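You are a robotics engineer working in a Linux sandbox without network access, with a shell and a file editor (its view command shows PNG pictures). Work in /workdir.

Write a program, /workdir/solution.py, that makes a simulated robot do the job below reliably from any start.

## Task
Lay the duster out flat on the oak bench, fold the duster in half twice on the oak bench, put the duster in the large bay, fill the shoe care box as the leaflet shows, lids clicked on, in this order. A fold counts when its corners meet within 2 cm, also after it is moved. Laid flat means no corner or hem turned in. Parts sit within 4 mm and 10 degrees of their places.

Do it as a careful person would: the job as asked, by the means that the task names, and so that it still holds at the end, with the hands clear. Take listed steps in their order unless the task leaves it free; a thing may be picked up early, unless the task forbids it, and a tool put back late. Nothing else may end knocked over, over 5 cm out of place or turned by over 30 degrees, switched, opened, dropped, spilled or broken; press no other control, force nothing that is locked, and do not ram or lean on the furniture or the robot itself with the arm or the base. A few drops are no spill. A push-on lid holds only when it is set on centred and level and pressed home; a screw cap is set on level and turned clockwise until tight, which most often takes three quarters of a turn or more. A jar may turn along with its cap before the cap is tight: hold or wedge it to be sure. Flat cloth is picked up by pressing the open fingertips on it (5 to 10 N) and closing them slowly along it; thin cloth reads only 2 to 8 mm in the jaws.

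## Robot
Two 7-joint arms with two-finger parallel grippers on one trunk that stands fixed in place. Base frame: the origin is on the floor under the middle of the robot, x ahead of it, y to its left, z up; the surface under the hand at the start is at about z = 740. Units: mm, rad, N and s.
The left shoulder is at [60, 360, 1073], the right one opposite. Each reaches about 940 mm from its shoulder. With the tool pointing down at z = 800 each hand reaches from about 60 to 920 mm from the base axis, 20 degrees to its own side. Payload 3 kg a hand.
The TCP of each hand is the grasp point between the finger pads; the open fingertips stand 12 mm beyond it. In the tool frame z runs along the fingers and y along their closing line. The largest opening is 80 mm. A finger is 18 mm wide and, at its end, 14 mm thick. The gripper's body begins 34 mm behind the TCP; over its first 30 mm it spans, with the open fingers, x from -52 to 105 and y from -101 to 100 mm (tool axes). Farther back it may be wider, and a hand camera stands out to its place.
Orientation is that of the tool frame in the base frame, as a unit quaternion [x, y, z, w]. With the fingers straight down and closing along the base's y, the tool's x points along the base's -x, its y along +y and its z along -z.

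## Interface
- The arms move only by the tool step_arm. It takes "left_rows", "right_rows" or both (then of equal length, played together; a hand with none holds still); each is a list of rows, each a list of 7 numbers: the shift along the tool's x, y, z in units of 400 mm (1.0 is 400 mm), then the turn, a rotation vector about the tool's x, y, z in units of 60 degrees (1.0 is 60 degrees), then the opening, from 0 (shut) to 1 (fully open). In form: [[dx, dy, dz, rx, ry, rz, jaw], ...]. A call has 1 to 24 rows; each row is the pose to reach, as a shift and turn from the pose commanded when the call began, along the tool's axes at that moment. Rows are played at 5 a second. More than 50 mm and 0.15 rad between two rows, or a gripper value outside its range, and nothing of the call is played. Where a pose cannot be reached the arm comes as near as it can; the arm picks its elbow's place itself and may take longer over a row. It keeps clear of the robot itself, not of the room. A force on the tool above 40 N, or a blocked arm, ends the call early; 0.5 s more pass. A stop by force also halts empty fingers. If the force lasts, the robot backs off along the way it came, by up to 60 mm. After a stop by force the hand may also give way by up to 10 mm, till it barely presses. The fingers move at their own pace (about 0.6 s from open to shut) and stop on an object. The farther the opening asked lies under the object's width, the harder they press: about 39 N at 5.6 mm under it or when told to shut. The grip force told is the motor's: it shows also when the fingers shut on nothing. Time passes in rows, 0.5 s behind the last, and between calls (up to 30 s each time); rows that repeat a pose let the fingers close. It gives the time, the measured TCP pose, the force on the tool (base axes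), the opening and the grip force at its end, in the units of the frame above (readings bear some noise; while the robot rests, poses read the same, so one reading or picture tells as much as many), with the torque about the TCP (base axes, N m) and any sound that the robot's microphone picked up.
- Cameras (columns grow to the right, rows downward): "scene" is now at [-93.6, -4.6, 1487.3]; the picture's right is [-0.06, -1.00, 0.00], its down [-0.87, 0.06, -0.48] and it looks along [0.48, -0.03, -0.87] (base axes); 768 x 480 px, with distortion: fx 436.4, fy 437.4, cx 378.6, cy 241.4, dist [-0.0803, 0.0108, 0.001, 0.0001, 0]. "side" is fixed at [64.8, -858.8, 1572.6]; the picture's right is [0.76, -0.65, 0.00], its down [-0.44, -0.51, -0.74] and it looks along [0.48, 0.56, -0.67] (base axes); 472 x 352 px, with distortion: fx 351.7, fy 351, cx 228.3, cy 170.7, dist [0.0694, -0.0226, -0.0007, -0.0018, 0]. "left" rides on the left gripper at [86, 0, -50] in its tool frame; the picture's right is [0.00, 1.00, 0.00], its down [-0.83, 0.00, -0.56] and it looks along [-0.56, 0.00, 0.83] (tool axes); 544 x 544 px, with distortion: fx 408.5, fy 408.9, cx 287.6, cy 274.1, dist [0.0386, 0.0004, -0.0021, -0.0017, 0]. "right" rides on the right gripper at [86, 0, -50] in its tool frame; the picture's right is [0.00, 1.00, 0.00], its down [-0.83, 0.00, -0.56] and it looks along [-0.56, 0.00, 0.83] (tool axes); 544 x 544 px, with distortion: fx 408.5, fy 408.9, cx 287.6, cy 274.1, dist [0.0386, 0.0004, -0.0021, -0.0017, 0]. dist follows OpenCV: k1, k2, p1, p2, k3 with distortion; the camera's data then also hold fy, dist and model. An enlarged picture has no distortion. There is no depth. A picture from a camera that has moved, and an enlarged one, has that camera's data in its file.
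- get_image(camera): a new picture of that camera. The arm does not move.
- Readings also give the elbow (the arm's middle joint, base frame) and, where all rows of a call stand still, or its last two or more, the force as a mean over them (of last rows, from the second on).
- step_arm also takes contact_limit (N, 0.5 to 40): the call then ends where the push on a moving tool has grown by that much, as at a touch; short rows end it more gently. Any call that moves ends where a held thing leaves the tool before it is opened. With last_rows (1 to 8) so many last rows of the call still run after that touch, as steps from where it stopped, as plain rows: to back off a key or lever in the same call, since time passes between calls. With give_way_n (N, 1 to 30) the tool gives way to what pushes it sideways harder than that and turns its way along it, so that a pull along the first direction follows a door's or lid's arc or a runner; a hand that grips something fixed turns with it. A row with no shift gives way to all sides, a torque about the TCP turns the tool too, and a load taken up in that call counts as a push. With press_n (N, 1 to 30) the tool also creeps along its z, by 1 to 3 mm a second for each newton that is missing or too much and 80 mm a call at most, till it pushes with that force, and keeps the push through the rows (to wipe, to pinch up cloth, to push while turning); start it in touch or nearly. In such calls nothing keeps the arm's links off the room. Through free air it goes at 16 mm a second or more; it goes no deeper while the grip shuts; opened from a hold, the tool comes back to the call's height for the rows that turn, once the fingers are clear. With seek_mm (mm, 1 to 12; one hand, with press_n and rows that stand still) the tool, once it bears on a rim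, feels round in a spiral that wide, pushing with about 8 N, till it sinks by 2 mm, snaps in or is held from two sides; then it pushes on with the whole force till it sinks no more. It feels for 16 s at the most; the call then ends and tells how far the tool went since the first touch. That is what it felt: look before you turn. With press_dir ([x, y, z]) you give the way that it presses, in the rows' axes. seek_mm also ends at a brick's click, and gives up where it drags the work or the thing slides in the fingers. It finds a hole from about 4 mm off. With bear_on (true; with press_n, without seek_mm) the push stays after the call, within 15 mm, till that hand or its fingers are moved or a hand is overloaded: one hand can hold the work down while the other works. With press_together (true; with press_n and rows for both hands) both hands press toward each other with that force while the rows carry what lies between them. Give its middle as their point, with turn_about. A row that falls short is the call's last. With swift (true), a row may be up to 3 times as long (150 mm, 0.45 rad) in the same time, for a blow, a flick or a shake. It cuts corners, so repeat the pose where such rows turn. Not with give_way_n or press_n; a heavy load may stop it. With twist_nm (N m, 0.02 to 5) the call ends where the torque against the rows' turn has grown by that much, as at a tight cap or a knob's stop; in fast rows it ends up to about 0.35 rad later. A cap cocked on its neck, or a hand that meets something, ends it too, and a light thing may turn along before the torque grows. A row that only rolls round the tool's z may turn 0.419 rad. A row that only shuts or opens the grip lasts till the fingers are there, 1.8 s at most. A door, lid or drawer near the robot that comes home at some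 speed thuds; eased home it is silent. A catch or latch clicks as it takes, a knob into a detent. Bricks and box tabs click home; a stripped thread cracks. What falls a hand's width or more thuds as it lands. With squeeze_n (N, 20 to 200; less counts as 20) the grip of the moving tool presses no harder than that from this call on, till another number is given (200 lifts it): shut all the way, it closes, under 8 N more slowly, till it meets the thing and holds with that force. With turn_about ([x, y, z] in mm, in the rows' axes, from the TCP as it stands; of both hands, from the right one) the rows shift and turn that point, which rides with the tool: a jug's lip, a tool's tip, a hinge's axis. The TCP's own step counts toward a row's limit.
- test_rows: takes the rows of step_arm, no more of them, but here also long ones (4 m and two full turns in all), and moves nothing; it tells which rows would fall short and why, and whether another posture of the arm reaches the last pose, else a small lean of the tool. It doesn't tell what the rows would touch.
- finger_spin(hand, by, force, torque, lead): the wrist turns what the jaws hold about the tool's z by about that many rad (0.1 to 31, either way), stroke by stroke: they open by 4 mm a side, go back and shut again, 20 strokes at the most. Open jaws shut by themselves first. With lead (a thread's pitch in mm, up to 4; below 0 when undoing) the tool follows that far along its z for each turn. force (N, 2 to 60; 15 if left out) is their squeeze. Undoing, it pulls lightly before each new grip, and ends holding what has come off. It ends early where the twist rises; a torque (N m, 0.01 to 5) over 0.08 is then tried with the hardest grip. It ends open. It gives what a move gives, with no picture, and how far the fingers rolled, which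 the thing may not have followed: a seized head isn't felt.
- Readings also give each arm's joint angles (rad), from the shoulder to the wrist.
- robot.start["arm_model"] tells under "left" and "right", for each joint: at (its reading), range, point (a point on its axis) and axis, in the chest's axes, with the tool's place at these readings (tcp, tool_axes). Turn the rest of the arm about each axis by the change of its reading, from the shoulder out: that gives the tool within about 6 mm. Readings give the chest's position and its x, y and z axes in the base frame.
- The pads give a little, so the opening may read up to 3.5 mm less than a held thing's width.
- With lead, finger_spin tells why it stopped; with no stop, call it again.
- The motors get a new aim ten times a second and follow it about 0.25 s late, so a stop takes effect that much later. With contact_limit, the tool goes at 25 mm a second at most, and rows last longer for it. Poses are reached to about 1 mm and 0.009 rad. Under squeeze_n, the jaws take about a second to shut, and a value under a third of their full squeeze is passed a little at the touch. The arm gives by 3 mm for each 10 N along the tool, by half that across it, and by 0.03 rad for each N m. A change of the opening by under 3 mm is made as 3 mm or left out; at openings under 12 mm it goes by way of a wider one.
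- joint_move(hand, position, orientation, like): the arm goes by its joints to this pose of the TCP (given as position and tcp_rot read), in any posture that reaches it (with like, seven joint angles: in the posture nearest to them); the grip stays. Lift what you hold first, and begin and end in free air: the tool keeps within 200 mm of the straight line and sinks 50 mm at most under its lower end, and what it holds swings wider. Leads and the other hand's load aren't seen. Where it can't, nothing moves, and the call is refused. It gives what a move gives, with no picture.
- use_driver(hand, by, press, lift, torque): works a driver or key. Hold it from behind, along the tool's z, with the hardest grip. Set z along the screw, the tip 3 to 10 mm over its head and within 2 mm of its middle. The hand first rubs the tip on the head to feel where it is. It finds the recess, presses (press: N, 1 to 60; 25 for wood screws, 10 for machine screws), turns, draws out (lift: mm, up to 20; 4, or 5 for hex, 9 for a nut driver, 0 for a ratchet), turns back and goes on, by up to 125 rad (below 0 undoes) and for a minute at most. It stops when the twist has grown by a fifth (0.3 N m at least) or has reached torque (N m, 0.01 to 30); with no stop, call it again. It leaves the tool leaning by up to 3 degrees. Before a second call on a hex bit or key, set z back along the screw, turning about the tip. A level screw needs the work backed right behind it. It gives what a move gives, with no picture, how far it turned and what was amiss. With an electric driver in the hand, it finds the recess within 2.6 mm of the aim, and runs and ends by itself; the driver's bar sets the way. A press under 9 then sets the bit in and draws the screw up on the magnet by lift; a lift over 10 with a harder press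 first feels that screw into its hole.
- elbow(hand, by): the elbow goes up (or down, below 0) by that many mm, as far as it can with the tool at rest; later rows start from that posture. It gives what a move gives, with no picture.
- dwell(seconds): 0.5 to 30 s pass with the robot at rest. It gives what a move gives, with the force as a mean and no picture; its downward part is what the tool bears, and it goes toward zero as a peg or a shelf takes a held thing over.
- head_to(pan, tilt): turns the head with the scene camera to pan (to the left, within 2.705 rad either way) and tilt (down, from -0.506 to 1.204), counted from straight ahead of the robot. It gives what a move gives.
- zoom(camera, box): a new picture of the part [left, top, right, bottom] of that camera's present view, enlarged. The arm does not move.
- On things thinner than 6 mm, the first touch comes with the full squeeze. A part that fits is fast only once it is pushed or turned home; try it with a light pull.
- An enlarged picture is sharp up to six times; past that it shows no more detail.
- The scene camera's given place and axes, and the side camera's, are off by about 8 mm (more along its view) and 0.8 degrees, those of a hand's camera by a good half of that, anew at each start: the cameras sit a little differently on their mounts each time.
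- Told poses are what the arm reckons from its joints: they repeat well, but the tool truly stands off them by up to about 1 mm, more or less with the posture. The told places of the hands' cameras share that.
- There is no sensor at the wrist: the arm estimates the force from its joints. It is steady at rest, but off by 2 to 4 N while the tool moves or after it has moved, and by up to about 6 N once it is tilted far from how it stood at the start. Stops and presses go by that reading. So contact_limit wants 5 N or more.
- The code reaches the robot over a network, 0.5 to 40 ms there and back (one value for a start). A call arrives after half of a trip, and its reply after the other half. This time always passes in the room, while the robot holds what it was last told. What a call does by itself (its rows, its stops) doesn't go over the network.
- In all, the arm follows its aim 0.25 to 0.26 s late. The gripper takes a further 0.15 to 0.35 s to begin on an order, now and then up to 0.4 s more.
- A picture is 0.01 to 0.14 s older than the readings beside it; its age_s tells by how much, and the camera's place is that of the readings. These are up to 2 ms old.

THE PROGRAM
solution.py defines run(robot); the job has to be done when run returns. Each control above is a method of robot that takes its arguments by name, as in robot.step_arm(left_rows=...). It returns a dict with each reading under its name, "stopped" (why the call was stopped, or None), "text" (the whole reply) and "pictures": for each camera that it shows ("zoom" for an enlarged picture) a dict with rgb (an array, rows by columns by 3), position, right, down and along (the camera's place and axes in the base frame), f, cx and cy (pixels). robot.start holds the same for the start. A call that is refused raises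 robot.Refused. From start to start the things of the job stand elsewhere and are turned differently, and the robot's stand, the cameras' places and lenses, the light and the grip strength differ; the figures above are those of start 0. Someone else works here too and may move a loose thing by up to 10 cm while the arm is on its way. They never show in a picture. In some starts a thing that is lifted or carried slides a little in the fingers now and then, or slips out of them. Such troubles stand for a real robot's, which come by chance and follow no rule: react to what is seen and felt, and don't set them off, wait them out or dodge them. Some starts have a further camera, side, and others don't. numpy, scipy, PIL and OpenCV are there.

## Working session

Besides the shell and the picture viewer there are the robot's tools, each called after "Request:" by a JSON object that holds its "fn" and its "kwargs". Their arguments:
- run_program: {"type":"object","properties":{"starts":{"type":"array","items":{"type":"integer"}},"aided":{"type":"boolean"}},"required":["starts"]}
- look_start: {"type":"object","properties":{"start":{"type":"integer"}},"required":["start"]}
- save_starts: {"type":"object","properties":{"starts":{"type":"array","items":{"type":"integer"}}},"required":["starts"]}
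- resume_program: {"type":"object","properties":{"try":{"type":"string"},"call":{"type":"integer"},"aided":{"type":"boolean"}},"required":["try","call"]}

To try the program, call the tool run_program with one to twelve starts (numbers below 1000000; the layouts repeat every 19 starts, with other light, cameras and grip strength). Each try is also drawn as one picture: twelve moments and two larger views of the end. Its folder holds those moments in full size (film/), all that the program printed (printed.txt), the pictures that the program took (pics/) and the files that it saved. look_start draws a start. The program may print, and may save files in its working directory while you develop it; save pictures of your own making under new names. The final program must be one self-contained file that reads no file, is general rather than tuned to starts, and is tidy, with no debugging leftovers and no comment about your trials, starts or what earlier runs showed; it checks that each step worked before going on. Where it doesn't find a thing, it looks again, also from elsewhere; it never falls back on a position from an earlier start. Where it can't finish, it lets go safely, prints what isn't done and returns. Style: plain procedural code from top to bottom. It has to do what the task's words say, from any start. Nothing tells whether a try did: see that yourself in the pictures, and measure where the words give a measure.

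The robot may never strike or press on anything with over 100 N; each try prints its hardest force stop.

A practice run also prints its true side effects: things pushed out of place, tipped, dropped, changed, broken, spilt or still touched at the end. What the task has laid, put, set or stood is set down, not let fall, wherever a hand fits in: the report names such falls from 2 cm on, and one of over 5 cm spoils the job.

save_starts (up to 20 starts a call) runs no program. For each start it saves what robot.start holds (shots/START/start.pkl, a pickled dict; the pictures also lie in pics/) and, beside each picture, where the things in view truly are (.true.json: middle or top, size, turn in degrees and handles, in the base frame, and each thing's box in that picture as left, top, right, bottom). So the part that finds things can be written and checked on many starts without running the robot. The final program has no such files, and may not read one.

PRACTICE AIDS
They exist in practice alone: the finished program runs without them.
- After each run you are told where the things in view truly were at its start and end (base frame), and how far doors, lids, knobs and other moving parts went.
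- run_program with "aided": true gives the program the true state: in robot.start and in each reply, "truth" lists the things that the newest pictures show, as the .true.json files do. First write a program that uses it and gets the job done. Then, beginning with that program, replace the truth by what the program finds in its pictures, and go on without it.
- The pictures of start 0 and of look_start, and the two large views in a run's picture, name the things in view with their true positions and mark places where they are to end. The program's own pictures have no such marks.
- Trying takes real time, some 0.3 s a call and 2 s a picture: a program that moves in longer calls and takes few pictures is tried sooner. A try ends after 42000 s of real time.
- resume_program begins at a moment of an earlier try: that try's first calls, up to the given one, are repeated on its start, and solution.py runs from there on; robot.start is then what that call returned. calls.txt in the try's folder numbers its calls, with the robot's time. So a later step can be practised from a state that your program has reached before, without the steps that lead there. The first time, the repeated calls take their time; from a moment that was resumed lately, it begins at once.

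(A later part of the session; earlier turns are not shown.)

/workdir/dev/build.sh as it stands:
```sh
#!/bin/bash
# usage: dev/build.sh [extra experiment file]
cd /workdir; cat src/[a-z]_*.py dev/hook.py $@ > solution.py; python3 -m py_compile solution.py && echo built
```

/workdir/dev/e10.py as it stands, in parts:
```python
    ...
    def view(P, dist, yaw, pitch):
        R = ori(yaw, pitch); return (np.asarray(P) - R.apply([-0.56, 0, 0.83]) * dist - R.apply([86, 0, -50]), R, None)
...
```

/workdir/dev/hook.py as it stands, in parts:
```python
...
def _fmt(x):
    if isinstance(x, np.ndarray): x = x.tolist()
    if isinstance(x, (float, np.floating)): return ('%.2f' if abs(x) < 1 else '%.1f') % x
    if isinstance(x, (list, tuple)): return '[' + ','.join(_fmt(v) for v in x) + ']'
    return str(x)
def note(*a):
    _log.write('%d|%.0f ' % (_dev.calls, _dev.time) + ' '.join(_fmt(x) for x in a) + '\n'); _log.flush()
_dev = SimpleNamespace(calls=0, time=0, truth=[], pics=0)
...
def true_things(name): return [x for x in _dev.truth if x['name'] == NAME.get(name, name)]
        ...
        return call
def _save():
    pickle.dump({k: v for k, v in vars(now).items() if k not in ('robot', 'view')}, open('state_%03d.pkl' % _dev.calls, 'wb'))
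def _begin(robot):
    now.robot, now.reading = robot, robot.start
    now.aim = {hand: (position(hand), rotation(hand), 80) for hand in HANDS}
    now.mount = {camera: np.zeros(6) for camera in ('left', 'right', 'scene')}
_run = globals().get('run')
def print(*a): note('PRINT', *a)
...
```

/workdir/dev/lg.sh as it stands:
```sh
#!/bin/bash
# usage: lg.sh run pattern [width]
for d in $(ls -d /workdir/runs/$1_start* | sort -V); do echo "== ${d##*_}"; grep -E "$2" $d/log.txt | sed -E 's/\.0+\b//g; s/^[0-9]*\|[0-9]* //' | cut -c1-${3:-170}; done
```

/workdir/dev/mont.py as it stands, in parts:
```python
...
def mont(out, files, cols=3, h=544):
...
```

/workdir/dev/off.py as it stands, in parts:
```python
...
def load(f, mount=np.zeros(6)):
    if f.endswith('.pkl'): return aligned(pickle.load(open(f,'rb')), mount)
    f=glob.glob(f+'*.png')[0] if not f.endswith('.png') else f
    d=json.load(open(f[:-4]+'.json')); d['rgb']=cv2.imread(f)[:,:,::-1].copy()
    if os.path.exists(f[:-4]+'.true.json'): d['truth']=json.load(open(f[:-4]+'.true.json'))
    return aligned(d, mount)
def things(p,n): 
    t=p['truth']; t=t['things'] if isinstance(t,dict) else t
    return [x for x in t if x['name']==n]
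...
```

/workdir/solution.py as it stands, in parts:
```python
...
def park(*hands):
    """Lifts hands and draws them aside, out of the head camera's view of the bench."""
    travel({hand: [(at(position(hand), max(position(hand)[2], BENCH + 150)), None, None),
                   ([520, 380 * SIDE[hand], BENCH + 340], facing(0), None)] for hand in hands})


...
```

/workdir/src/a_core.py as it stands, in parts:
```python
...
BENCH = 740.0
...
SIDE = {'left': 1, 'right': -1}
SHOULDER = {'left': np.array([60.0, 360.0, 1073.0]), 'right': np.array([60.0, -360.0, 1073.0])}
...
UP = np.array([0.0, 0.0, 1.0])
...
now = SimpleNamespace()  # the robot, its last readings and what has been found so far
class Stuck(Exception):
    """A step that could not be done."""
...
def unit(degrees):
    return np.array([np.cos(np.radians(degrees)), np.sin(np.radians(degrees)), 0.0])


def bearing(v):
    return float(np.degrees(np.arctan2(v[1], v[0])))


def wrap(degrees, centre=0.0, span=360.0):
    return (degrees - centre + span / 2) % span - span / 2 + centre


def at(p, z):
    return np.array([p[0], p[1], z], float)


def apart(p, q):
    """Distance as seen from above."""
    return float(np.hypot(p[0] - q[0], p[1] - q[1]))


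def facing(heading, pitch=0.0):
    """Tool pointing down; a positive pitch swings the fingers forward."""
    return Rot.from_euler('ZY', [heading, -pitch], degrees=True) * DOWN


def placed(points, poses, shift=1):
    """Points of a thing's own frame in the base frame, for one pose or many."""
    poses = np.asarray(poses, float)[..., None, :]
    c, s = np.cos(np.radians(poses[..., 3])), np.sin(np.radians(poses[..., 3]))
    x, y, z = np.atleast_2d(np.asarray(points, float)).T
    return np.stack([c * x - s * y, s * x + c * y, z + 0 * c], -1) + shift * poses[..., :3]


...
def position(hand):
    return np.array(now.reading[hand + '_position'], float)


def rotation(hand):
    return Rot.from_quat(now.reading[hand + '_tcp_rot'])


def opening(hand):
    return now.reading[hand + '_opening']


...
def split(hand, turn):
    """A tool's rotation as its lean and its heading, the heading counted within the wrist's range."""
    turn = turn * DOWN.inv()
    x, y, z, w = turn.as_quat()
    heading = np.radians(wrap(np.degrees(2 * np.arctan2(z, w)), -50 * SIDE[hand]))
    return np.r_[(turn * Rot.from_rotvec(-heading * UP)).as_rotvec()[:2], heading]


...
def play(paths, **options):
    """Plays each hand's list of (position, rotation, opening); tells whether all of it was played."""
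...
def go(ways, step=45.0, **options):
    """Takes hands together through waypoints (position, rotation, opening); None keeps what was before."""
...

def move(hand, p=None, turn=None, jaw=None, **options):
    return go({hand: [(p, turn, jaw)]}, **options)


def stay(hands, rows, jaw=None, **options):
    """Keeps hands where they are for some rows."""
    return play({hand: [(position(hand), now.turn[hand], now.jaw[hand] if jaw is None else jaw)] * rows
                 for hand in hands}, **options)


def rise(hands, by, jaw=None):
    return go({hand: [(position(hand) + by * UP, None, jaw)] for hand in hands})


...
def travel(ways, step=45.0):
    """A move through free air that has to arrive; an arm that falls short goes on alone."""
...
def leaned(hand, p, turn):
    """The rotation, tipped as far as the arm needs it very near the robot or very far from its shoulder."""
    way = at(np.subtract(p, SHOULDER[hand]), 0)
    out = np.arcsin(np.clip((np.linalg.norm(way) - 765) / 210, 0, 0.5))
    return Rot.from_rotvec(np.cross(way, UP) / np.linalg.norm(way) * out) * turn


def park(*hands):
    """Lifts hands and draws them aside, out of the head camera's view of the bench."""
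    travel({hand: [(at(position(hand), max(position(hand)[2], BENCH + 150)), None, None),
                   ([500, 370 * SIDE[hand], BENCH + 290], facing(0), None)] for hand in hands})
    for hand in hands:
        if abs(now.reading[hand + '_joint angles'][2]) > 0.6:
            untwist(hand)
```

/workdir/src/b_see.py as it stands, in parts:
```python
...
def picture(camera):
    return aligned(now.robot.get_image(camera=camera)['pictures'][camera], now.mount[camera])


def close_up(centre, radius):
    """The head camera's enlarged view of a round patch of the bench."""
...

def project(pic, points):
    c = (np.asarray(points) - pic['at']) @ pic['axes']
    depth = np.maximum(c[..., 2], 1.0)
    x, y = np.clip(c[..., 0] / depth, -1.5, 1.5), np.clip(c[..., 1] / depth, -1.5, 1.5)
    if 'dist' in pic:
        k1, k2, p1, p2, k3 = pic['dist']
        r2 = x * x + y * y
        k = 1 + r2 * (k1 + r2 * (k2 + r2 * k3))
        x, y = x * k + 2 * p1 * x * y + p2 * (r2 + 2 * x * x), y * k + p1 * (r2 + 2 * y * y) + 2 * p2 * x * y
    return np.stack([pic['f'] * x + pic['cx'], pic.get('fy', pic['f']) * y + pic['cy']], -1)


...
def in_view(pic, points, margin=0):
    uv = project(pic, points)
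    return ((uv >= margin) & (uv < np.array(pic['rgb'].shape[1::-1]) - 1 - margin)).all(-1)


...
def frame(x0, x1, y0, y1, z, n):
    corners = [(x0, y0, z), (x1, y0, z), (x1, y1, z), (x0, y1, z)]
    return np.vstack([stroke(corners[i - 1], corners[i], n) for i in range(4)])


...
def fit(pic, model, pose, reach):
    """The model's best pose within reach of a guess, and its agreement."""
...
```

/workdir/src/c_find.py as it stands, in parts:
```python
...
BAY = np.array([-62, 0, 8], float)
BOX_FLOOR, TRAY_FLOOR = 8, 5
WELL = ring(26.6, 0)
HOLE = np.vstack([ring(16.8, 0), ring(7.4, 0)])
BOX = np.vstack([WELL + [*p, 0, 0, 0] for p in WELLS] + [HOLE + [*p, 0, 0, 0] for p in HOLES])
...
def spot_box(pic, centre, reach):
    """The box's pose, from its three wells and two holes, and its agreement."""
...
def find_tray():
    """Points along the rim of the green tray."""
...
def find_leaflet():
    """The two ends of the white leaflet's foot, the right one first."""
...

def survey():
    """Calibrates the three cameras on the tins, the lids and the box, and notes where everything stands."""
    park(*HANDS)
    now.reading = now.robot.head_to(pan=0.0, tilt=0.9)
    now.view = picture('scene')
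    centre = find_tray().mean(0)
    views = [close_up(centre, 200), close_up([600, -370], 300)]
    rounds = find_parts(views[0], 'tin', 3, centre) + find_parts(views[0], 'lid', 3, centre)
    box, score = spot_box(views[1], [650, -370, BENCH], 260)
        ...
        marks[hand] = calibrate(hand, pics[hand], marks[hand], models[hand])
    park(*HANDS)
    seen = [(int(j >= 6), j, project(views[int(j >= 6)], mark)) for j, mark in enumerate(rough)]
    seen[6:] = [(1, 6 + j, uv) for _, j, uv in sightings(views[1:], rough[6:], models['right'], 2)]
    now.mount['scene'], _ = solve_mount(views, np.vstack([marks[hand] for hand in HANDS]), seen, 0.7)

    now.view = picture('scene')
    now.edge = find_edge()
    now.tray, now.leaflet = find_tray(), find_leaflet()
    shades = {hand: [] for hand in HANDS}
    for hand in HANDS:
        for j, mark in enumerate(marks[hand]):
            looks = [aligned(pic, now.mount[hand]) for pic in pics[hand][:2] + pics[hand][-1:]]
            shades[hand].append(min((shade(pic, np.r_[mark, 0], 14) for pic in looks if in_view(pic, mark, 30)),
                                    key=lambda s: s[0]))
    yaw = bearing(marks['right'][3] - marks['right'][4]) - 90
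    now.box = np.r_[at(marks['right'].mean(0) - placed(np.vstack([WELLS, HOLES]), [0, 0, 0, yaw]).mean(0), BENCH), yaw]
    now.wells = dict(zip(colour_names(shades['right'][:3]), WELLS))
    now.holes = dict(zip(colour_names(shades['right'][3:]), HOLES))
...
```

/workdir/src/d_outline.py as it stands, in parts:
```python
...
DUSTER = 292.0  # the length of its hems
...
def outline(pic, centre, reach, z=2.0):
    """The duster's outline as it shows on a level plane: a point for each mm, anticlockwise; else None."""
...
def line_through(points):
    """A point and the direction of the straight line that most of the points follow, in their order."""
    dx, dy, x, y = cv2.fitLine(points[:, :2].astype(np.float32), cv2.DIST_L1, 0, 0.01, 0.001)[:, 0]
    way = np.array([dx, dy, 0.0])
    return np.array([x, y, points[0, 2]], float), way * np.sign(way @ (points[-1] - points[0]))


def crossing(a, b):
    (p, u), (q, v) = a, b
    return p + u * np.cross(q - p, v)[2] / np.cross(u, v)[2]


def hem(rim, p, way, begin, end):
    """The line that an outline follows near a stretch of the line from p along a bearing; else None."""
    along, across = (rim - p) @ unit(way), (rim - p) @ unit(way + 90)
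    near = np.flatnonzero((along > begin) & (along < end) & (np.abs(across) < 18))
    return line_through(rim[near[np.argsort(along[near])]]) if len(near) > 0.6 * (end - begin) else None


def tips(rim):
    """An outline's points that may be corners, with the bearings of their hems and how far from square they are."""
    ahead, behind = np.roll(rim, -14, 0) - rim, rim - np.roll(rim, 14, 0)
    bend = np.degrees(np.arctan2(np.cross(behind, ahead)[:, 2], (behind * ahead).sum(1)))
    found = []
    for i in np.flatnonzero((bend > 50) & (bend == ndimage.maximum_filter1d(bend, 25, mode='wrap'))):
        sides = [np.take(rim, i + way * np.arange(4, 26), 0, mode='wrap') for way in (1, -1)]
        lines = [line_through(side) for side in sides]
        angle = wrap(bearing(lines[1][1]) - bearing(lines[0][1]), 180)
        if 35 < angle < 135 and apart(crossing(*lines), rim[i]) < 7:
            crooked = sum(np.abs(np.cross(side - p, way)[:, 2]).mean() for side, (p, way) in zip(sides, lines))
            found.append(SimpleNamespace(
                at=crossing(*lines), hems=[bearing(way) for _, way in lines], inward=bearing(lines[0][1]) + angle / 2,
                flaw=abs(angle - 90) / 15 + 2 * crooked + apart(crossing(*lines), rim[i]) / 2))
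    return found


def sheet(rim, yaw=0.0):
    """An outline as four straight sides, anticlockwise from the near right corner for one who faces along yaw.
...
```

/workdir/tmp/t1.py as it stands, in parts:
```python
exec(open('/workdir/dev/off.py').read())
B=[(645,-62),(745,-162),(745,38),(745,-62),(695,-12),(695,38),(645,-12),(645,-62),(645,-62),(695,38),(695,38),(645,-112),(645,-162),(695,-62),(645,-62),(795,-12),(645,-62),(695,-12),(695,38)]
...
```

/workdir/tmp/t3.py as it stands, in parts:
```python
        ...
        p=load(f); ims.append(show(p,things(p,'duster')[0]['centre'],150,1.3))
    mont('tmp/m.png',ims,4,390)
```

```bash
cd /workdir && python3 - <<'E'
s=open('src/d_outline.py').read()
a=s.index('def hem('); b=s.index('def tips(')
s=s[:a]+'''def hem(rim, p, way, begin, end, within=20):
    """The line that an outline follows near a stretch of the line from p along a bearing; else None."""
    along, across = (rim - p) @ unit(way), (rim - p) @ unit(way + 90)
    aligned_with = np.abs((np.roll(rim, -3, 0) - np.roll(rim, 3, 0)) @ unit(way)) > 4.5
    near = np.flatnonzero((along > begin) & (along < end) & (np.abs(across) < within) & aligned_with)
    return line_through(rim[near[np.argsort(along[near])]]) if len(near) > 0.45 * (end - begin) else None


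def corner_seen(hand, p, ways):
    """Where two hems cross in a hand's picture that should leave p along these bearings; else None."""
    pic = picture(hand)
    note_keep(hand[0], pic)
    rim = outline(pic, p, 130)
    if rim is None:
        return None
    rim = rim[in_view(pic, rim, 6)]
    for within in (26, 10):
        lines = [hem(rim, p, way, 15, 90, within) for way in ways]
        if any(line is None or abs(wrap(bearing(line[1]) - way)) > 15 for line, way in zip(lines, ways)):
            return None
        p = crossing(*lines)
    note_corner(hand, p)
    return p


'''+s[b:]
s+='''

def look_at_duster(z=2.0):
    """A picture and the duster's outline in it, looked for where it was last and then all round."""
    for pic, reach in zip(views(now.duster, 240), (240, 330, 330)):
        rim = outline(pic, now.duster, reach, z)
        note_keep('s', pic)
        if rim is not None and np.abs(rim - now.duster)[:, :2].max() < reach - 4:
            now.duster = (rim.min(0) + rim.max(0)) / 2
            return pic, rim
    raise Stuck('the duster is not in sight')


def folded_as(length, width, z, yaw=0.0):
    """The duster's four sides if it lies as a rectangle of about this size; else None."""
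    shape = sheet(look_at_duster(z)[1], yaw)
    note_sheet(shape)
    if shape is not None and np.abs(shape.sides - [length, width] * 2).max() < 11 + 2 * z and shape.stray < 10 + 1.5 * z:
        return shape
    return None
'''
open('src/d_outline.py','w').write(s)

s=open('src/b_see.py').read()
s=s.replace('''def project(''','''def views(centre, radius):
    """Pictures of a patch of the bench: from the head, again with the free hands aside, then from one of them."""
    yield close_up(centre, radius)
    free = [hand for hand in HANDS if now.jaw[hand] > 0]
    park(*free)
    yield close_up(centre, 1.4 * radius)
    hand = min(free, key=lambda hand: apart(SHOULDER[hand], centre))
    travel({hand: [(at(centre, BENCH + 330), facing(0, -25), None)]})
    yield picture(hand)


def project(''')
open('src/b_see.py','w').write(s)
E
cat > src/d_work.py <<'E'


# ---------------------------------------------------------------- handling the duster

def has_cloth(hand):
    return now.jaw[hand] == 0 and opening(hand) > 0.6


def carry(ways, step=45.0):
    """A move with cloth in the hands."""
    if not go(ways, step) and now.reading['stopped'] or not all(has_cloth(hand) for hand in ways):
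        raise Stuck('the duster slipped or caught')


def rolled(turn, way, degrees):
    """The rotation with the finger on the side of a bearing raised."""
    return Rot.from_rotvec(np.radians(degrees) * unit(way + 90)) * turn


def drawn_back(p, turn):
    """The rotation, tipped so that the wrist stays clear of the trunk."""
    return Rot.from_rotvec([0, np.arcsin(np.clip((380 - p[0]) / 210, 0, 0.65)), 0]) * turn


def touch_down(grips, jaw, height):
    travel({hand: [(at(p, BENCH + 60), turn, jaw)] for hand, (p, turn) in grips.items()})
    go({hand: [(at(p, BENCH + height), None, None)] for hand, (p, _) in grips.items()}, step=25)


def pinched(hands, thickest):
    """Whether all these hands have a hem; if not, they let go again."""
    if any(now.reading[hand + '_gripper_force'] < 25 for hand in hands):
        stay(hands, 2, 0, squeeze_n=60)
    note('pinched', [(hand, position(hand), opening(hand)) for hand in hands])
    if all(0.6 < opening(hand) < thickest for hand in hands):
        return rise(hands, 4)
    let_fall(hands, 40)
    return False


def pinch(grips):
    """Presses the open fingertips on the cloth and closes them along it."""
    touch_down(grips, 40, 16)
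    play({hand: [(position(hand), now.turn[hand], jaw) for jaw in (40, 40, 40, 0)] for hand in grips},
         press_n=7, squeeze_n=60)
    return pinched(list(grips), 14)


def pinch_from_outside(grips, way):
    """Pinches two layers without shifting them: the finger on the cloth stands still, the other one comes in."""
    touch_down(grips, 44, 18)
    start = {hand: position(hand) for hand in grips}
    steps = [(44, 0)] * 2 + [(jaw, 44 - jaw - lag) for jaw in np.linspace(44, 12, 7) for lag in (16 / 3, 0)][1:]
    steps += [(0, 32)] * 2
    while steps:
        if play({hand: [(at(start[hand] - 0.55 * shift * unit(way), position(hand)[2]), now.turn[hand], jaw)
                        for jaw, shift in steps] for hand in grips}, press_n=7, squeeze_n=60):
            break
        steps = [step for step in steps[1:] if step[0] < max(opening(hand) for hand in grips) - 1][:-1]
    return pinched(list(grips), 14)


def let_fall(hands, jaw, wipe=np.zeros(3), lift=100):
    """Opens the fingers on the bench, strokes the hem down if told to, and rises."""
    play({hand: [(position(hand), now.turn[hand], jaw)] * 2
          + [(position(hand) + wipe * t, now.turn[hand], jaw) for t in (0.2, 0.4, 0.6, 0.8, 1) if wipe.any()]
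          + [(position(hand) + wipe + lift * t * UP, now.turn[hand], jaw) for t in (0.2, 0.6, 1)] for hand in hands})


def work_place():
    """The middle of the far hem of a duster that is spread between the box and the tray."""
    right, left = placed(BOX_RIM[:, :3], now.box)[:, 1].max() + 165, now.tray[:, 1].min() - 180
    x = min(now.edge + 305, max(660, now.edge + 285), now.leaflet[:, 0].min() - 100)
    return np.array([x, min(max(40, right), left), BENCH])


def raised_tip(hand, first, tip):
    """A tip of the outline in a first picture, found again by a hand's camera and placed at its true height."""
    pic = picture(hand)
    note_keep(hand[0], pic)
    rim = outline(pic, tip.at, 110)
    best, least = None, 7.0
    for other in tips(rim) if rim is not None else []:
        slopes = [(view['at'] - t.at) / (view['at'][2] - t.at[2]) for view, t in ((first, tip), (pic, other))]
        gap, closing = other.at - tip.at, slopes[0] - slopes[1]
        height = np.clip(gap @ closing / (closing @ closing + 0.02), 0, 25)
        miss = np.linalg.norm(gap - height * closing)
        if miss < least and abs(wrap(other.inward - tip.inward)) < 40:
            other.at = other.at + height * slopes[1]
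            other.inward += wrap(tip.inward - other.inward) / 2
            best, least = other, miss
    note_corner('tip %s %s' % (best and _fmt([least, best.inward, *best.hems]), _fmt([tip.flaw, tip.inward])), (best or tip).at)
    return best


def take_corner(hand, way, across):
    """Pinches the corner that sticks out farthest along a bearing: across its first hem, or else by its point."""
    for deeper in (0, 2, 4, 0):
        pic, rim = look_at_duster()
        found = [tip for tip in tips(rim) if tip.flaw < 6] or tips(rim)
        if not found:
            break
        tip = max(found, key=lambda tip: tip.at @ unit(way) - 5 * tip.flaw)
        turn = facing(tip.inward + (-45 if across else 90))
        travel({hand: [(at(tip.at, BENCH + 160), turn, 40)]})
        travel({hand: [(at(tip.at, BENCH + 105), None, None)]})
        tip = raised_tip(hand, pic, tip)
        if tip is not None and across:
            heading = tip.hems[0] - 8
            if pinch({hand: (tip.at + 14 * unit(heading) + (11 + deeper) * unit(heading + 90), facing(heading))}):
                return
        elif tip is not None and pinch({hand: (tip.at + (11 + deeper) * unit(tip.inward), facing(tip.inward + 90))}):
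            return
        park(hand)
    raise Stuck('no corner of the duster could be picked up')


def lay_out(headings):
    """Hangs the duster from two corners, pulls their hem taut and draws it over the bench's edge onto the bench."""
    far, y, _ = work_place()

    def held_at(x, half, z):
        return {hand: (p, drawn_back(p, facing(headings[hand])), None)
                for hand in HANDS for p in [np.array([x, y + SIDE[hand] * half, BENCH + z])]}

    x = now.edge + 130
    carry(together({hand: (position(hand) + 120 * UP, None, None) for hand in HANDS},
                   held_at(x, 92, 355), held_at(x, 107, 355)), 38)
    go(together(held_at(x, 146, 355)), step=10, contact_limit=7)
    half = apart(position('left'), position('right')) / 2 - 3
    note('span', 2 * half + 6)
    way = [(now.edge - 25, 355), (now.edge - 25, 245), (now.edge + 30, 160), (now.edge + 110, 90), (far - 60, 55), (far, 22)]
    carry(together(*(held_at(x, half, z) for x, z in way)), 32)
    let_fall(HANDS, 36)
    now.duster = np.array([far - 135, y, BENCH])


def smooth_corner(hand, way):
    """Presses down the ridge that a hand has left beneath it in a hem which faces along a bearing."""
    p, out = at(position(hand), BENCH), unit(way)
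    go({hand: [(p + 11 * out + z * UP, None, 0) for z in (50, 30)]})
    go({hand: [(p + 5 * out + 24 * UP, None, None), (p + out + 14 * UP, None, None)]}, step=4)
    stay([hand], 3, press_n=6)
    move(hand, p + 110 * UP, jaw=60)


def spread_duster():
    """Lays the duster out flat and gives its outline."""
    take_corner('left', -45, across=False)
    p = position('left')
    carry({'left': [(p + 70 * UP, None, None), (at(p + [30, 155, 0], BENCH + 110), facing(-70), None)]}, 35)
    take_corner('right', -105, across=True)
    lay_out({'left': 68, 'right': 65})
    smooth_corner('right', -25)
    park(*HANDS)
    flat = folded_as(DUSTER, DUSTER, 2)
    if flat is None:
        raise Stuck('the duster does not lie flat')
    return flat


def fold_across(flat):
    """Folds the left half onto the right one, with one hand behind the other, and gives the strip's outline."""
    near_right, far_right, far_left, near_left = flat.corners
    way = bearing(far_left - near_left)
    ahead, right = unit(way), unit(way - 90)
    far, near = HANDS if apart(SHOULDER['left'], far_right) < apart(SHOULDER['right'], far_left) + 15 else HANDS[::-1]
    corners, sign = {far: far_left, near: near_left}, {far: -1, near: 1}
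    for deeper in (0, 3, 5):
        travel({hand: [(at(p, BENCH + 140), leaned(hand, p, facing(way)), 40)] for hand, p in corners.items()})
        seen = {hand: corner_seen(hand, p, (way - 90, way + 90 - 90 * sign[hand])) for hand, p in corners.items()}
        if any(p is None for p in seen.values()):
            raise Stuck('the duster is not where it was')
        if pinch({hand: (p + (11 + deeper) * right + 14 * sign[hand] * ahead, None) for hand, p in seen.items()}):
            break
    else:
        raise Stuck("the duster's hem could not be picked up")

    # The pinch has drawn the whole duster to the left, and the hem falls forward as it is stroked down.
    way = bearing(far_right - near_right)
    ahead, right = unit(way), unit(way - 90)
    ends = {near: near_right + 10 * ahead - 39 * right}
    ends[far] = ends[near] + (apart(position(far), position(near)) + 6) * ahead
    carry({hand: [(p, leaned(hand, p, facing(way)), None) for t in np.linspace(0, 1, 17)[1:]
                  for p in [at(position(hand) * (1 - t) + end * t, BENCH + 15 + 6 * t + 105 * abs(np.sin(np.pi * t)) ** 0.9)]]
           for hand, end in ends.items()})
    let_fall(HANDS, 36, 50 * right - 2 * UP)
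    move(near, position(near) + [0, SIDE[near] * (250 if near == 'left' else 100), 0])
    park(*HANDS)
    strip = folded_as(DUSTER, DUSTER / 2 - 2, 4)
    if strip is None:
        raise Stuck('the first fold is not even')
    return strip


def fold_along(strip):
    """Lifts the strip by its far end, lays half of it backwards, puts that end on the other and gives the outline."""
    way = strip.yaw
    corners = {'right': strip.corners[1], 'left': strip.corners[2]}
    turns = {hand: facing(way - 90 * SIDE[hand], 10) for hand in HANDS}
    for deeper in (0, 2, 4):
        middle = (corners['left'] + corners['right']) / 2
        travel({hand: [(at(middle + 56 * unit(way + 90 * SIDE[hand]) - 12 * unit(way), BENCH + 140), turns[hand], 44)]
                for hand in HANDS})
        corners = {hand: corner_seen(hand, p, (way + 180, way - 90 * SIDE[hand])) for hand, p in corners.items()}
        if any(p is None for p in corners.values()):
            raise Stuck('the duster is not where it was')
        width = apart(*corners.values())
        margin = {'right': width / 2 - 51.5, 'left': width / 2 - 53.5}
        if pinch_from_outside({hand: (p - (13 + deeper) * unit(way) + margin[hand] * unit(way - 90 * SIDE[hand]),
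                                      rolled(turns[hand], way, 2)) for hand, p in corners.items()}, way):
            break
    else:
        raise Stuck("the duster's end could not be picked up")
    note_cloth('pinched2')
    half = apart(position('left'), position('right')) / 2 - 1

    def held_at(middle, z, way=0.0):
        return {hand: (p, drawn_back(p, facing(way - 90 * SIDE[hand], 10)), None)
                for hand in HANDS for p in [at(middle + half * unit(way + 90 * SIDE[hand]), BENCH + z)]}

    middle, top, ahead = (position('left') + position('right')) / 2, work_place() + [20, 0, 0], unit(0)
    carry(together(held_at(middle, 90, way), held_at(middle - 70 * ahead, 210, way),
                   held_at(middle - 70 * ahead, 305, way), *[held_at(top, 305)] * 5), 35)
    note('hang', opening('left'), opening('right'))
    way = [(0, 290), (60, 260), (130, 205), (200, 150), (245, 125), (190, 122), (140, 108), (115, 101)]
    carry(together(*(held_at(top - back * ahead, z) for back, z in way)), 25)
    free = corner_seen('right', top + [-35, 5 - width / 2, 0], (90, 180))
    if free is None:
        raise Stuck("the duster's free end does not lie straight")
    middle, end = (position('left') + position('right')) / 2, free + [-23.5, margin['right'] + 4 + half, 0]
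    carry(together(*(held_at(middle * (1 - t) + end * t, 24 + 77 * np.cos(np.pi / 2 * t) ** 0.9)
                     for t in np.linspace(0, 0.9999, 8)[1:])))
    let_fall(HANDS, 36, lift=30)
    note_cloth('released2')
    go({hand: [(position(hand) + [7, 0, -dz], None, 0) for dz in (6, 18)] for hand in HANDS})
    go({hand: [(at(position(hand), BENCH + 20), None, None)] for hand in HANDS}, step=8)
    stay(HANDS, 3, press_n=7)
    go({hand: [(position(hand) + 50 * UP, None, None), (position(hand) + [0, 30 * SIDE[hand], 90], None, 80)] for hand in HANDS})
    park(*HANDS)
    now.duster = free + [-70, 70, 0]
    packet = folded_as(DUSTER / 2, DUSTER / 2 + 2, 8)
    if packet is None:
        raise Stuck('the second fold is not even')
    return packet


def slide_duster(packet, goal, turn):
    """Slides and turns the folded duster on the bench under two fingertips."""
    heading = 25 - turn / 2
    travel({'right': [(at(packet.middle, BENCH + 110), facing(heading), 80)]})
    move('right', at(packet.middle, BENCH + 25), step=30)
    p, rows = position('right'), min(20, int(max(abs(turn) / 6, apart(packet.middle, goal) / 18)) + 2)
    play({'right': [(p + at(goal - packet.middle, 0) * t, facing(heading + turn * min(1, t / 0.85)), 80)
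                    for t in np.r_[0, 0, np.linspace(0, 1, rows + 1)]]}, press_n=6)
    rise(['right'], 70)
    park('right')
    now.duster = goal


def stow_duster(packet):
    """Slides the folded duster beside the bay, its fold toward it, and draws it in over the wall by that fold."""
    look_at_bench()
    bay, yaw = placed(BAY, now.box)[0], now.box[3]
    slant = next((s for s in range(0, 20) if (bay + 222 * unit(yaw + s + 90))[0] + 76 * np.abs(unit(yaw + s)).sum()
                  < now.leaflet[:, 0].min() - 12), 20)
    start, facing_way = bay + 222 * unit(yaw + slant + 90), yaw + slant + 90
    note('slant', slant, start)
    for _ in range(3):
        if apart(packet.middle, start) < 12 and abs(facing_way - packet.yaw) < 7:
            break
        slide_duster(packet, start, facing_way - packet.yaw)
        packet = folded_as(DUSTER / 2, DUSTER / 2 + 2, 8, facing_way)
        if packet is None:
            raise Stuck('the folded duster has come apart')

    fold, way = (packet.corners[0] + packet.corners[3]) / 2, packet.yaw
    for deeper in (0, 2, 4):
        travel({'right': [(at(fold, BENCH + 120), facing(way - 90), 30)]})
        pic = picture('right')
        note_keep('r', pic)
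        rim = outline(pic, fold, 110, 8)
        line = None if rim is None else hem(rim, fold, way + 90, -45, 45)
        if line is None:
            raise Stuck('the duster is not where it was')
        note('spine', crossing(line, (fold, unit(way))) - fold, bearing(line[1]) - way - 90)
        fold = crossing(line, (fold, unit(way)))
        touch_down({'right': (fold + (8 + deeper) * unit(way), rolled(facing(way - 90), way + 180, 3))}, 30, 20 - deeper / 2)
        stay(['right'], 2, 0, squeeze_n=60)
        if pinched(['right'], 14):
            break
    else:
        raise Stuck('the folded duster could not be picked up')
    way = [(105, 75, 1), (50, 75, 1), (5, 57, 0.7), (-46, 41, 0.3), (-66, 29, 0)]
    carry({'right': [(at(position('right') - 10 * unit(facing_way), BENCH + 50), facing(yaw + slant), None)]
           + [(at(bay + y * unit(yaw + slant * share + 90), BENCH + z), facing(yaw + slant * share), None)
              for y, z, share in way]}, 22)
    let_fall(['right'], 30)
    park('right')
    now.duster = bay
    packet = folded_as(DUSTER / 2, DUSTER / 2 + 2, 14, yaw + 90)
    note('in bay', packet and placed(packet.corners - bay, [0, 0, 0, -yaw])[:, :2])
E
python3 - <<'E'
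s=open('/workdir/src/a_core.py').read()
s=s.replace('''def move(hand''','''def together(*stages):
    """Stages, each with a waypoint for every hand, as the hands' ways."""
    return {hand: [stage[hand] for stage in stages] for hand in stages[0]}


def move(hand''')
open('/workdir/src/a_core.py','w').write(s)
s=open('/workdir/src/c_find.py').read()
s=s.replace("BOX_FLOOR, TRAY_FLOOR = 8, 5\n","BOX_FLOOR, TRAY_FLOOR = 8, 5\nBOX_RIM = frame(-160, 160, -105, 105, 36, 40)\n")
s=s.replace('''def survey():''','''def look_at_bench():
    """Notes anew where the things stand that someone may have moved."""
    now.view = picture('scene')
    now.tray, now.leaflet = find_tray(), find_leaflet()
    pic = close_up(now.box, 260)
    box, score = fit(pic, BOX, now.box, (4, 4, 0, 2))
    note('bench', now.tray.mean(0), now.leaflet, box - now.box, score)
    if score < 0.45:
        now.box, score = spot_box(pic, now.box, 220)
        note('box moved', now.box, score)
    elif apart(box, now.box) > 3:
        now.box = box


def survey():''')
s=s.replace("""    now.tray, now.leaflet = find_tray(), find_leaflet()
    shades""","""    now.tray, now.leaflet = find_tray(), find_leaflet()
    now.duster = np.array([now.edge + 200, now.leaflet[:, 1].mean(), BENCH])
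    shades""")
open('/workdir/src/c_find.py','w').write(s)
s=open('/workdir/dev/hook.py').read()
s=s.replace("""    now.aim = {hand: (position(hand), rotation(hand), 80) for hand in HANDS}
""","""    now.turn = {hand: rotation(hand) for hand in HANDS}; now.jaw = {hand: 80 for hand in HANDS}
""")
s=s.replace("_run = globals()","""def note_keep(name, pic):
    d = {k: v for k, v in pic.items() if isinstance(k, str)}; d['truth'] = _dev.truth
    pickle.dump(d, open('my_%03d%s.pkl' % (_dev.calls, name), 'wb'))
def note_corner(tag, p):
    d = true_things('duster')
    if not d: return note('corner', tag, p)
    c = np.array(d[0]['own_corners']); near = [i for i in range(4) if apart(c[i], p) < 40]
    note('corner', tag, p, 'true-est', ['c%d' % i + _fmt((c[i] - p).round().astype(int)) for i in near])
def _cloth():
    d = true_things('duster')
    if not d: return ''
    c = np.array(d[0]['own_corners']); pairs = [(i, j) for i in range(4) for j in range(i)]
    far = max(np.linalg.norm(c[i] - c[j]) for i, j in pairs)
    if far < 60: return 'SPREAD %.0f' % far + _fmt(placed(c[:3] - c[3], [0, 0, 0, -_dev.yaw]).round().astype(int)) + ' c3 ' + _fmt(c[3].astype(int))
    if d[0]['lies_open'] < 0.6 and apart(c[0], c[3]) < 70: return 'FOLD1 ' + _fmt((c[0] - c[3]).astype(int)) + _fmt((c[1] - c[2]).astype(int)) + _fmt(c[[3, 2]].astype(int))
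    return 'OPEN %s ' % d[0]['lies_open'] + _fmt(c.astype(int))
_dev.yaw = 0
def note_sheet(s):
    if s is not None: _dev.yaw = s.yaw
    note('sheet', s and (s.sides.round().astype(int), 'stray', s.stray, 'yaw', s.yaw, s.middle.astype(int)), _cloth())
def note_cloth(tag):
    note_keep('d', close_up(now.duster, 240)); note(tag, _cloth())
_run = globals()""")
s=s.replace("def _save():\n    pickle.dump({k: v for k, v in vars(now).items() if k not in ('robot', 'view')}, open('state_%03d.pkl' % _dev.calls, 'wb'))",
"""def note_save():
    pickle.dump({k: v for k, v in vars(now).items() if k not in ('robot', 'reading')}, open('state_%03d.pkl' % _dev.calls, 'wb'))
def _load(robot, f):
    vars(now).update(pickle.load(open('/workdir/runs/' + f, 'rb'))); now.robot, now.reading = robot, robot.start""")
open('/workdir/dev/hook.py','w').write(s)
E
cat > dev/y1.py <<'E'
def main(robot):
    _begin(robot); survey(); note('edge', now.edge, now.leaflet, work_place()); note_save()
    flat = spread_duster(); note_save()
    strip = fold_across(flat); note_save()
    packet = fold_along(strip); note_save()
    stow_duster(packet); note_save()
E
dev/build.sh dev/y1.py; python3 -m pyflakes solution.py 2>/dev/null | head; python3 - <<'E'
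import numpy as np
steps = [(44, 0)] * 2 + [(jaw, 44 - jaw - lag) for jaw in np.linspace(44, 12, 7) for lag in (16 / 3, 0)][1:]
print([(round(a,1),round(b,1)) for a,b in steps])
E
```

```text
built
[(44, 0), (44, 0), (np.float64(44.0), np.float64(0.0)), (np.float64(38.7), np.float64(0.0)), (np.float64(38.7), np.float64(5.3)), (np.float64(33.3), np.float64(5.3)), (np.float64(33.3), np.float64(10.7)), (np.float64(28.0), np.float64(10.7)), (np.float64(28.0), np.float64(16.0)), (np.float64(22.7), np.float64(16.0)), (np.float64(22.7), np.float64(21.3)), (np.float64(17.3), np.float64(21.3)), (np.float64(17.3), np.float64(26.7)), (np.float64(12.0), np.float64(26.7)), (np.float64(12.0), np.float64(32.0))]
```

```bash
cd /workdir && python3 - <<'E'
s=open('src/a_core.py').read()
s=s.replace("([500, 370 * SIDE[hand], BENCH + 290], facing(0), None)","([520, 380 * SIDE[hand], BENCH + 340], facing(0), None)")
open('src/a_core.py','w').write(s)
s=open('src/d_work.py').read()
s=s.replace("""    if not go(ways, step) and now.reading['stopped'] or not all(has_cloth(hand) for hand in ways):
        raise Stuck('the duster slipped or caught')""","""    go(ways, step)
    if any(not has_cloth(hand) or np.linalg.norm(position(hand) - way[-1][0]) > 15 for hand, way in ways.items()):
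        raise Stuck('the duster slipped or caught')""")
open('src/d_work.py','w').write(s)
E
dev/build.sh dev/y1.py
```

```text
built
```

Request:
{"fn": "run_program", "kwargs": {"starts": [0,9], "aided": true}}

```text
start 0: the program ran to its end; ended at 162 s after 90 calls; force stops 0; side effects: none; picture: runs/045_start0/film.png
truly, at the start (base frame, mm): duster middle [439.0, -38.0, 758.0], its own corners [[504.0, -127.0, 757.0], [449.0, -74.0, 741.0], [364.0, -21.0, 741.0], [402.0, -136.0, 746.0]], 27% lying open; oak bench top [645.0, -62.0, 740.0], turned -90.0 degrees; large bay top [488.0, -406.0, 748.0], turned -96.0 degrees; shoe care box middle [550.0, -412.0, 758.0], turned -96.0 degrees; polish tin middle [471.0, 247.0, 755.0], turned -94.0 degrees; polish tin middle [482.0, 397.0, 755.0], turned -94.0 degrees; polish tin middle [476.0, 322.0, 755.0], turned -94.0 degrees; polish dauber middle [692.0, 326.0, 790.0], turned -94.0 degrees; polish dauber middle [697.0, 386.0, 790.0], turned -94.0 degrees; shining brush middle [631.0, 270.0, 763.0], turned -94.0 degrees; polish lid middle [561.0, 316.0, 750.0], turned -94.0 degrees; polish lid middle [555.0, 241.0, 750.0], turned -94.0 degrees; polish lid middle [567.0, 390.0, 750.0], turned -94.0 degrees; polish tray middle [576.0, 315.0, 756.0], turned -94.0 degrees; shoe care leaflet middle [775.0, -62.0, 873.0], turned -90.0 degrees
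truly, at the end (base frame, mm): duster middle [481.0, 25.0, 745.0], its own corners [[585.0, -9.0, 746.0], [524.0, -61.0, 741.0], [538.0, -52.0, 741.0], [584.0, -6.0, 742.0]], 31% lying open; oak bench top [645.0, -62.0, 740.0], turned -90.0 degrees; large bay top [488.0, -406.0, 748.0], turned -96.0 degrees; shoe care box middle [550.0, -412.0, 758.0], turned -96.0 degrees; polish tin middle [471.0, 247.0, 755.0], turned -94.0 degrees; polish tin middle [482.0, 397.0, 755.0], turned -94.0 degrees; polish tin middle [476.0, 322.0, 755.0], turned -94.0 degrees; polish dauber middle [692.0, 326.0, 790.0], turned -94.0 degrees; polish dauber middle [697.0, 386.0, 790.0], turned -94.0 degrees; shining brush middle [631.0, 270.0, 763.0], turned -94.0 degrees; polish lid middle [561.0, 316.0, 750.0], turned -94.0 degrees; polish lid middle [555.0, 241.0, 750.0], turned -94.0 degrees; polish lid middle [567.0, 390.0, 750.0], turned -94.0 degrees; polish tray middle [576.0, 315.0, 756.0], turned -94.0 degrees; yellow t-shirt middle [742.0, 549.0, 772.0], its own corners (two of the hem, then the upper outer ends) [[821.0, 553.0, 741.0], [749.0, 545.0, 741.0], [693.0, 648.0, 741.0], [796.0, 472.0, 741.0]], the middle of its top edge [658.0, 572.0, 745.0], 20% lying open

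start 9: the program ran to its end; ended at 174 s after 105 calls; force stops 0; side effects: none; picture: runs/045_start9/film.png
truly, at the start (base frame, mm): duster middle [489.0, 62.0, 758.0], its own corners [[554.0, -27.0, 757.0], [499.0, 26.0, 741.0], [414.0, 79.0, 741.0], [452.0, -36.0, 746.0]], 27% lying open; oak bench top [695.0, 38.0, 740.0], turned -90.0 degrees; large bay top [555.0, -264.0, 748.0], turned -121.0 degrees; shoe care box middle [609.0, -296.0, 758.0], turned -121.0 degrees; polish tin middle [538.0, 334.0, 755.0], turned -93.0 degrees; polish tin middle [546.0, 484.0, 755.0], turned -93.0 degrees; polish tin middle [542.0, 409.0, 755.0], turned -93.0 degrees; polish dauber middle [758.0, 418.0, 790.0], turned -93.0 degrees; polish dauber middle [761.0, 478.0, 790.0], turned -93.0 degrees; shining brush middle [698.0, 361.0, 763.0], turned -93.0 degrees; polish lid middle [627.0, 405.0, 750.0], turned -93.0 degrees; polish lid middle [623.0, 330.0, 750.0], turned -93.0 degrees; polish lid middle [631.0, 480.0, 750.0], turned -93.0 degrees; polish tray middle [642.0, 404.0, 756.0], turned -93.0 degrees; shoe care leaflet middle [835.0, 43.0, 873.0], turned -90.0 degrees
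truly, at the end (base frame, mm): duster middle [553.0, -264.0, 752.0], its own corners [[657.0, -251.0, 759.0], [648.0, -239.0, 749.0], [649.0, -237.0, 750.0], [636.0, -226.0, 751.0]], 27% lying open; oak bench top [695.0, 38.0, 740.0], turned -90.0 degrees; large bay top [555.0, -264.0, 748.0], turned -121.0 degrees; shoe care box middle [609.0, -296.0, 758.0], turned -121.0 degrees; polish tin middle [538.0, 334.0, 755.0], turned -93.0 degrees; polish tin middle [546.0, 484.0, 755.0], turned -93.0 degrees; polish tin middle [542.0, 409.0, 755.0], turned -93.0 degrees; polish dauber middle [758.0, 418.0, 790.0], turned -93.0 degrees; polish dauber middle [761.0, 478.0, 790.0], turned -93.0 degrees; shining brush middle [698.0, 361.0, 763.0], turned -93.0 degrees; polish lid middle [627.0, 405.0, 750.0], turned -93.0 degrees; polish lid middle [623.0, 330.0, 750.0], turned -93.0 degrees; polish lid middle [631.0, 480.0, 750.0], turned -93.0 degrees; polish tray middle [642.0, 404.0, 756.0], turned -93.0 degrees
```

```bash
cd /workdir; dev/lg.sh 045 . 200 | grep -v -E "^(spot|mount|tray|box|found)"
```

```text
== start0
edge 248 [[682,-272,740],[682,146,740]] [553,6,740]
corner tip [0.81,148.1,130.2,-174.7] [1.7,138.4] [503.5,-124.8,759.2] true-est [c0[1,-2,-2]]
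pinched [[left,[494.9,-119.8,755.8],1.8]]
  miss left [-0.80,1.1,-3.3] 0
corner tip [0.58,103.3,53.4,151] [1.8,104.4] [435.8,-144.8,744] true-est [c3[0,1,-3]]
pinched [[right,[437.2,-126.6,753.5],2.5]]
span 261.9
untwisted left [-0.01,-0.27,-0.02,2.3,-0.01,1.1,-0.04]
sheet [[296,296,293,296],stray,5.3,yaw,0.60,[433,2,742]] OPEN 0.99 [[581,147,741],[289,145,741],[287,-148,747],[577,-139,741]]
corner left [579.5,149.9,742] true-est [c0[1,-3,-1]]
corner right [287.4,147.6,742] true-est [c1[2,-3,-1]]
pinched [[left,[566.9,136.1,753.7],2.3],[right,[302.1,137.5,753.6],2.3]]
  miss left [-0.60,1.5,-3.7] 0.01
  miss right [-1.2,-0.60,-3.7] 0
untwisted right [-0.02,-0.27,-0.02,2.3,-0.01,1.1,-0.04]
sheet [[295,149,301,150],stray,10.7,yaw,0.75,[429,-62,744]] FOLD1 [1,0,17][4,7,12][[576,-127,741],[282,-139,744]]
corner right [579.5,-128.7,742] true-est [c0[-3,2,16],c3[-4,2,-1]]
corner left [576.4,5.8,742] true-est []
pinched [[right,[549.5,-111.4,755.8],4.1],[left,[547.9,-10.1,755.2],4.1]]
  miss right [-0.80,-0.50,-3.8] 0
  miss left [-1.3,0.80,-3.7] 0
pinched2 FOLD1 [0,-6,1][3,8,12][[548,-125,742],[290,-139,744]]
hang 3.6 4
corner right [535.7,-63.3,742] true-est [c1[-12,0,-1],c2[1,9,-1]]
released2 SPREAD 22[[1,-5,0],[-17,-14,0],[-3,-5,0]] c3 [541,-49,741]
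  miss right [-1.3,-0.90,-4.4] 0
untwisted left [-0.02,-0.27,-0.02,2.3,-0.01,1.1,-0.04]
sheet [[171,197,155,151],stray,38.4,yaw,10.3,[487,23,748]] FOLD1 [1,-3,4][-14,-9,0][[584,-6,742],[538,-52,741]]
Traceback (most recent call last):
  File "solution.py", line 1216, in run
    try: (globals().get('main') or _run)(_Wrap(robot))
         ~~~~~~~~~~~~~~~~~~~~~~~~~~~~~~~^^^^^^^^^^^^^^
  File "solution.py", line 1224, in main
    packet = fold_along(strip); note_save()
  File "solution.py", line 958, in fold_along
    raise Stuck('the second fold is not even')
<run_path>.Stuck: the second fold is not even
END real 1236.9
== start9
edge 298 [[746,-164,740],[746,258,740]] [603,40,740]
corner tip [4.1,146.8,129.4,-175.5] [1.4,136.6] [553.5,-22.1,757.4] true-est [c0[1,-5,0]]
pinched [[left,[545,-16,755.6],1.8]]
corner tip [1.3,116.9,68.6,164.9] [1.5,117.1] [522.8,-36.5,742] true-est [c3[-1,0,-1]]
pinched [[right,[520.6,-17.3,754.2],2.2]]
  miss right [-0.20,-1.1,-2.8] 0
span 259.3
  miss right [-1,0.10,-3.1] 0
sheet [[299,296,292,297],stray,5.9,yaw,0.99,[475,35,742]] OPEN 1 [[623,180,742],[333,178,741],[332,-117,748],[625,-105,741]]
corner left [620.7,186.2,742] true-est [c0[2,-6,0]]
corner right [329.7,178.3,742] true-est [c1[3,0,-1]]
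pinched [[left,[608.3,173.5,753.4],2.2],[right,[344,168.3,754.1],2.5]]
  miss left [-0.70,1,-3] 0
  miss right [-1.1,-1,-3.7] 0.01
sheet [[298,152,298,144],stray,10.4,yaw,-0.02,[473,-33,744]] FOLD1 [-9,-24,5][2,0,13][[623,-91,741],[328,-100,743]]
corner right [626.2,-105.8,742] true-est [c0[-12,-9,4],c3[-3,15,-1]]
corner left [621,39,742] true-est []
pinched [[right,[596.4,-83.5,756],3.8],[left,[591.6,19.3,754.9],9.2]]
  miss left [-0.60,0.30,-4] 0.01
pinched2 FOLD1 [8,-31,12][2,1,12][[596,-81,742],[333,-98,743]]
hang 9 3.5
corner right [600,-27.7,742] true-est [c1[-10,1,-1],c2[0,7,-1]]
released2 SPREAD 38[[-11,-34,14],[-1,-25,-3],[9,-19,-3]] c3 [590,-2,744]
  miss left [-0.90,0.20,-3.1] 0.01
sheet [[145,151,141,149],stray,8.2,yaw,3.1,[524,45,748]] SPREAD 46[[-28,-33,16],[-17,-24,0],[-7,-18,1]] c3 [606,-2,741]
bench [637.9,405.7,752] [[746,-164,740],[746,258,740]] [-0.19,0,0,-0.02] 0.74
slant 10 [634.3,-57.2,748]
  miss right [-0.90,-0.80,-3.4] 0
sheet [[148,156,142,163],stray,12,yaw,65.5,[626,-59,748]] SPREAD 35[[-12,-30,14],[-18,-24,0],[-7,-18,0]] c3 [705,-13,741]
spine [-0.36,-0.79,0] -3.2
pinched [[right,[602.8,-120.6,762.9],3.5]]
  miss right [-1.6,-1,-2.6] 0.01
sheet None SPREAD 34[[-14,-29,8],[-7,-16,-2],[-5,-16,-1]] c3 [636,-226,751]
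in bay None
END real 1306.8
```

```bash
cd /workdir && cat > dev/pics.py <<'E'
# usage: pics.py px cols run_start:name,name ...   (names like 045l; a bare letter or * pattern is globbed)
exec(open('/workdir/dev/off.py').read())
W, cols = int(sys.argv[1]), int(sys.argv[2]); ims = []
for arg in sys.argv[3:]:
    d, names = arg.split(':'); run, k = d.split('_'); fs = sorted(glob.glob(f'runs/{run}_start{k}/my_*.pkl'))
    sel = []
    for n in names.split(','):
        if '~' in n: a, b = n.split('~'); sel += fs[int(a or 0):int(b) if b else None]
        else: sel.append(fs[int(n)] if int(n) < len(fs) else None)
    for f in sel:
        if f is None: ims.append(np.zeros((W, W, 3), np.uint8)); continue
        p = load(f); t = things(p, 'duster') if p.get('truth') else []; im = p['rgb'][:, :, ::-1].copy()
        if im.shape[0] != im.shape[1]:
            if t:
                uv = project(p, np.array(t[0]['own_corners'] + t[0]['corners'])); (x0, y0), (x1, y1) = uv.min(0), uv.max(0)
                s = int(max(x1 - x0, y1 - y0) + 60); im = cv2.getRectSubPix(im, (s, s), (float(x0 + x1) / 2, float(y0 + y1) / 2))
            else: im = im[:, 144:624]
        im = cv2.resize(im, (W, W), interpolation=cv2.INTER_AREA if im.shape[0] > W else cv2.INTER_CUBIC)
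        cv2.putText(im, f'{k}:{fs.index(f)}:{f[-8:-4]}', (3, 14), 0, 0.5, (255, 255, 0), 1, cv2.LINE_AA); ims.append(im)
mont('tmp/m.png', ims, cols, W)
E
python3 dev/pics.py 300 6 045_0:4~16 045_9:4~16
```

```text
(no output)
```

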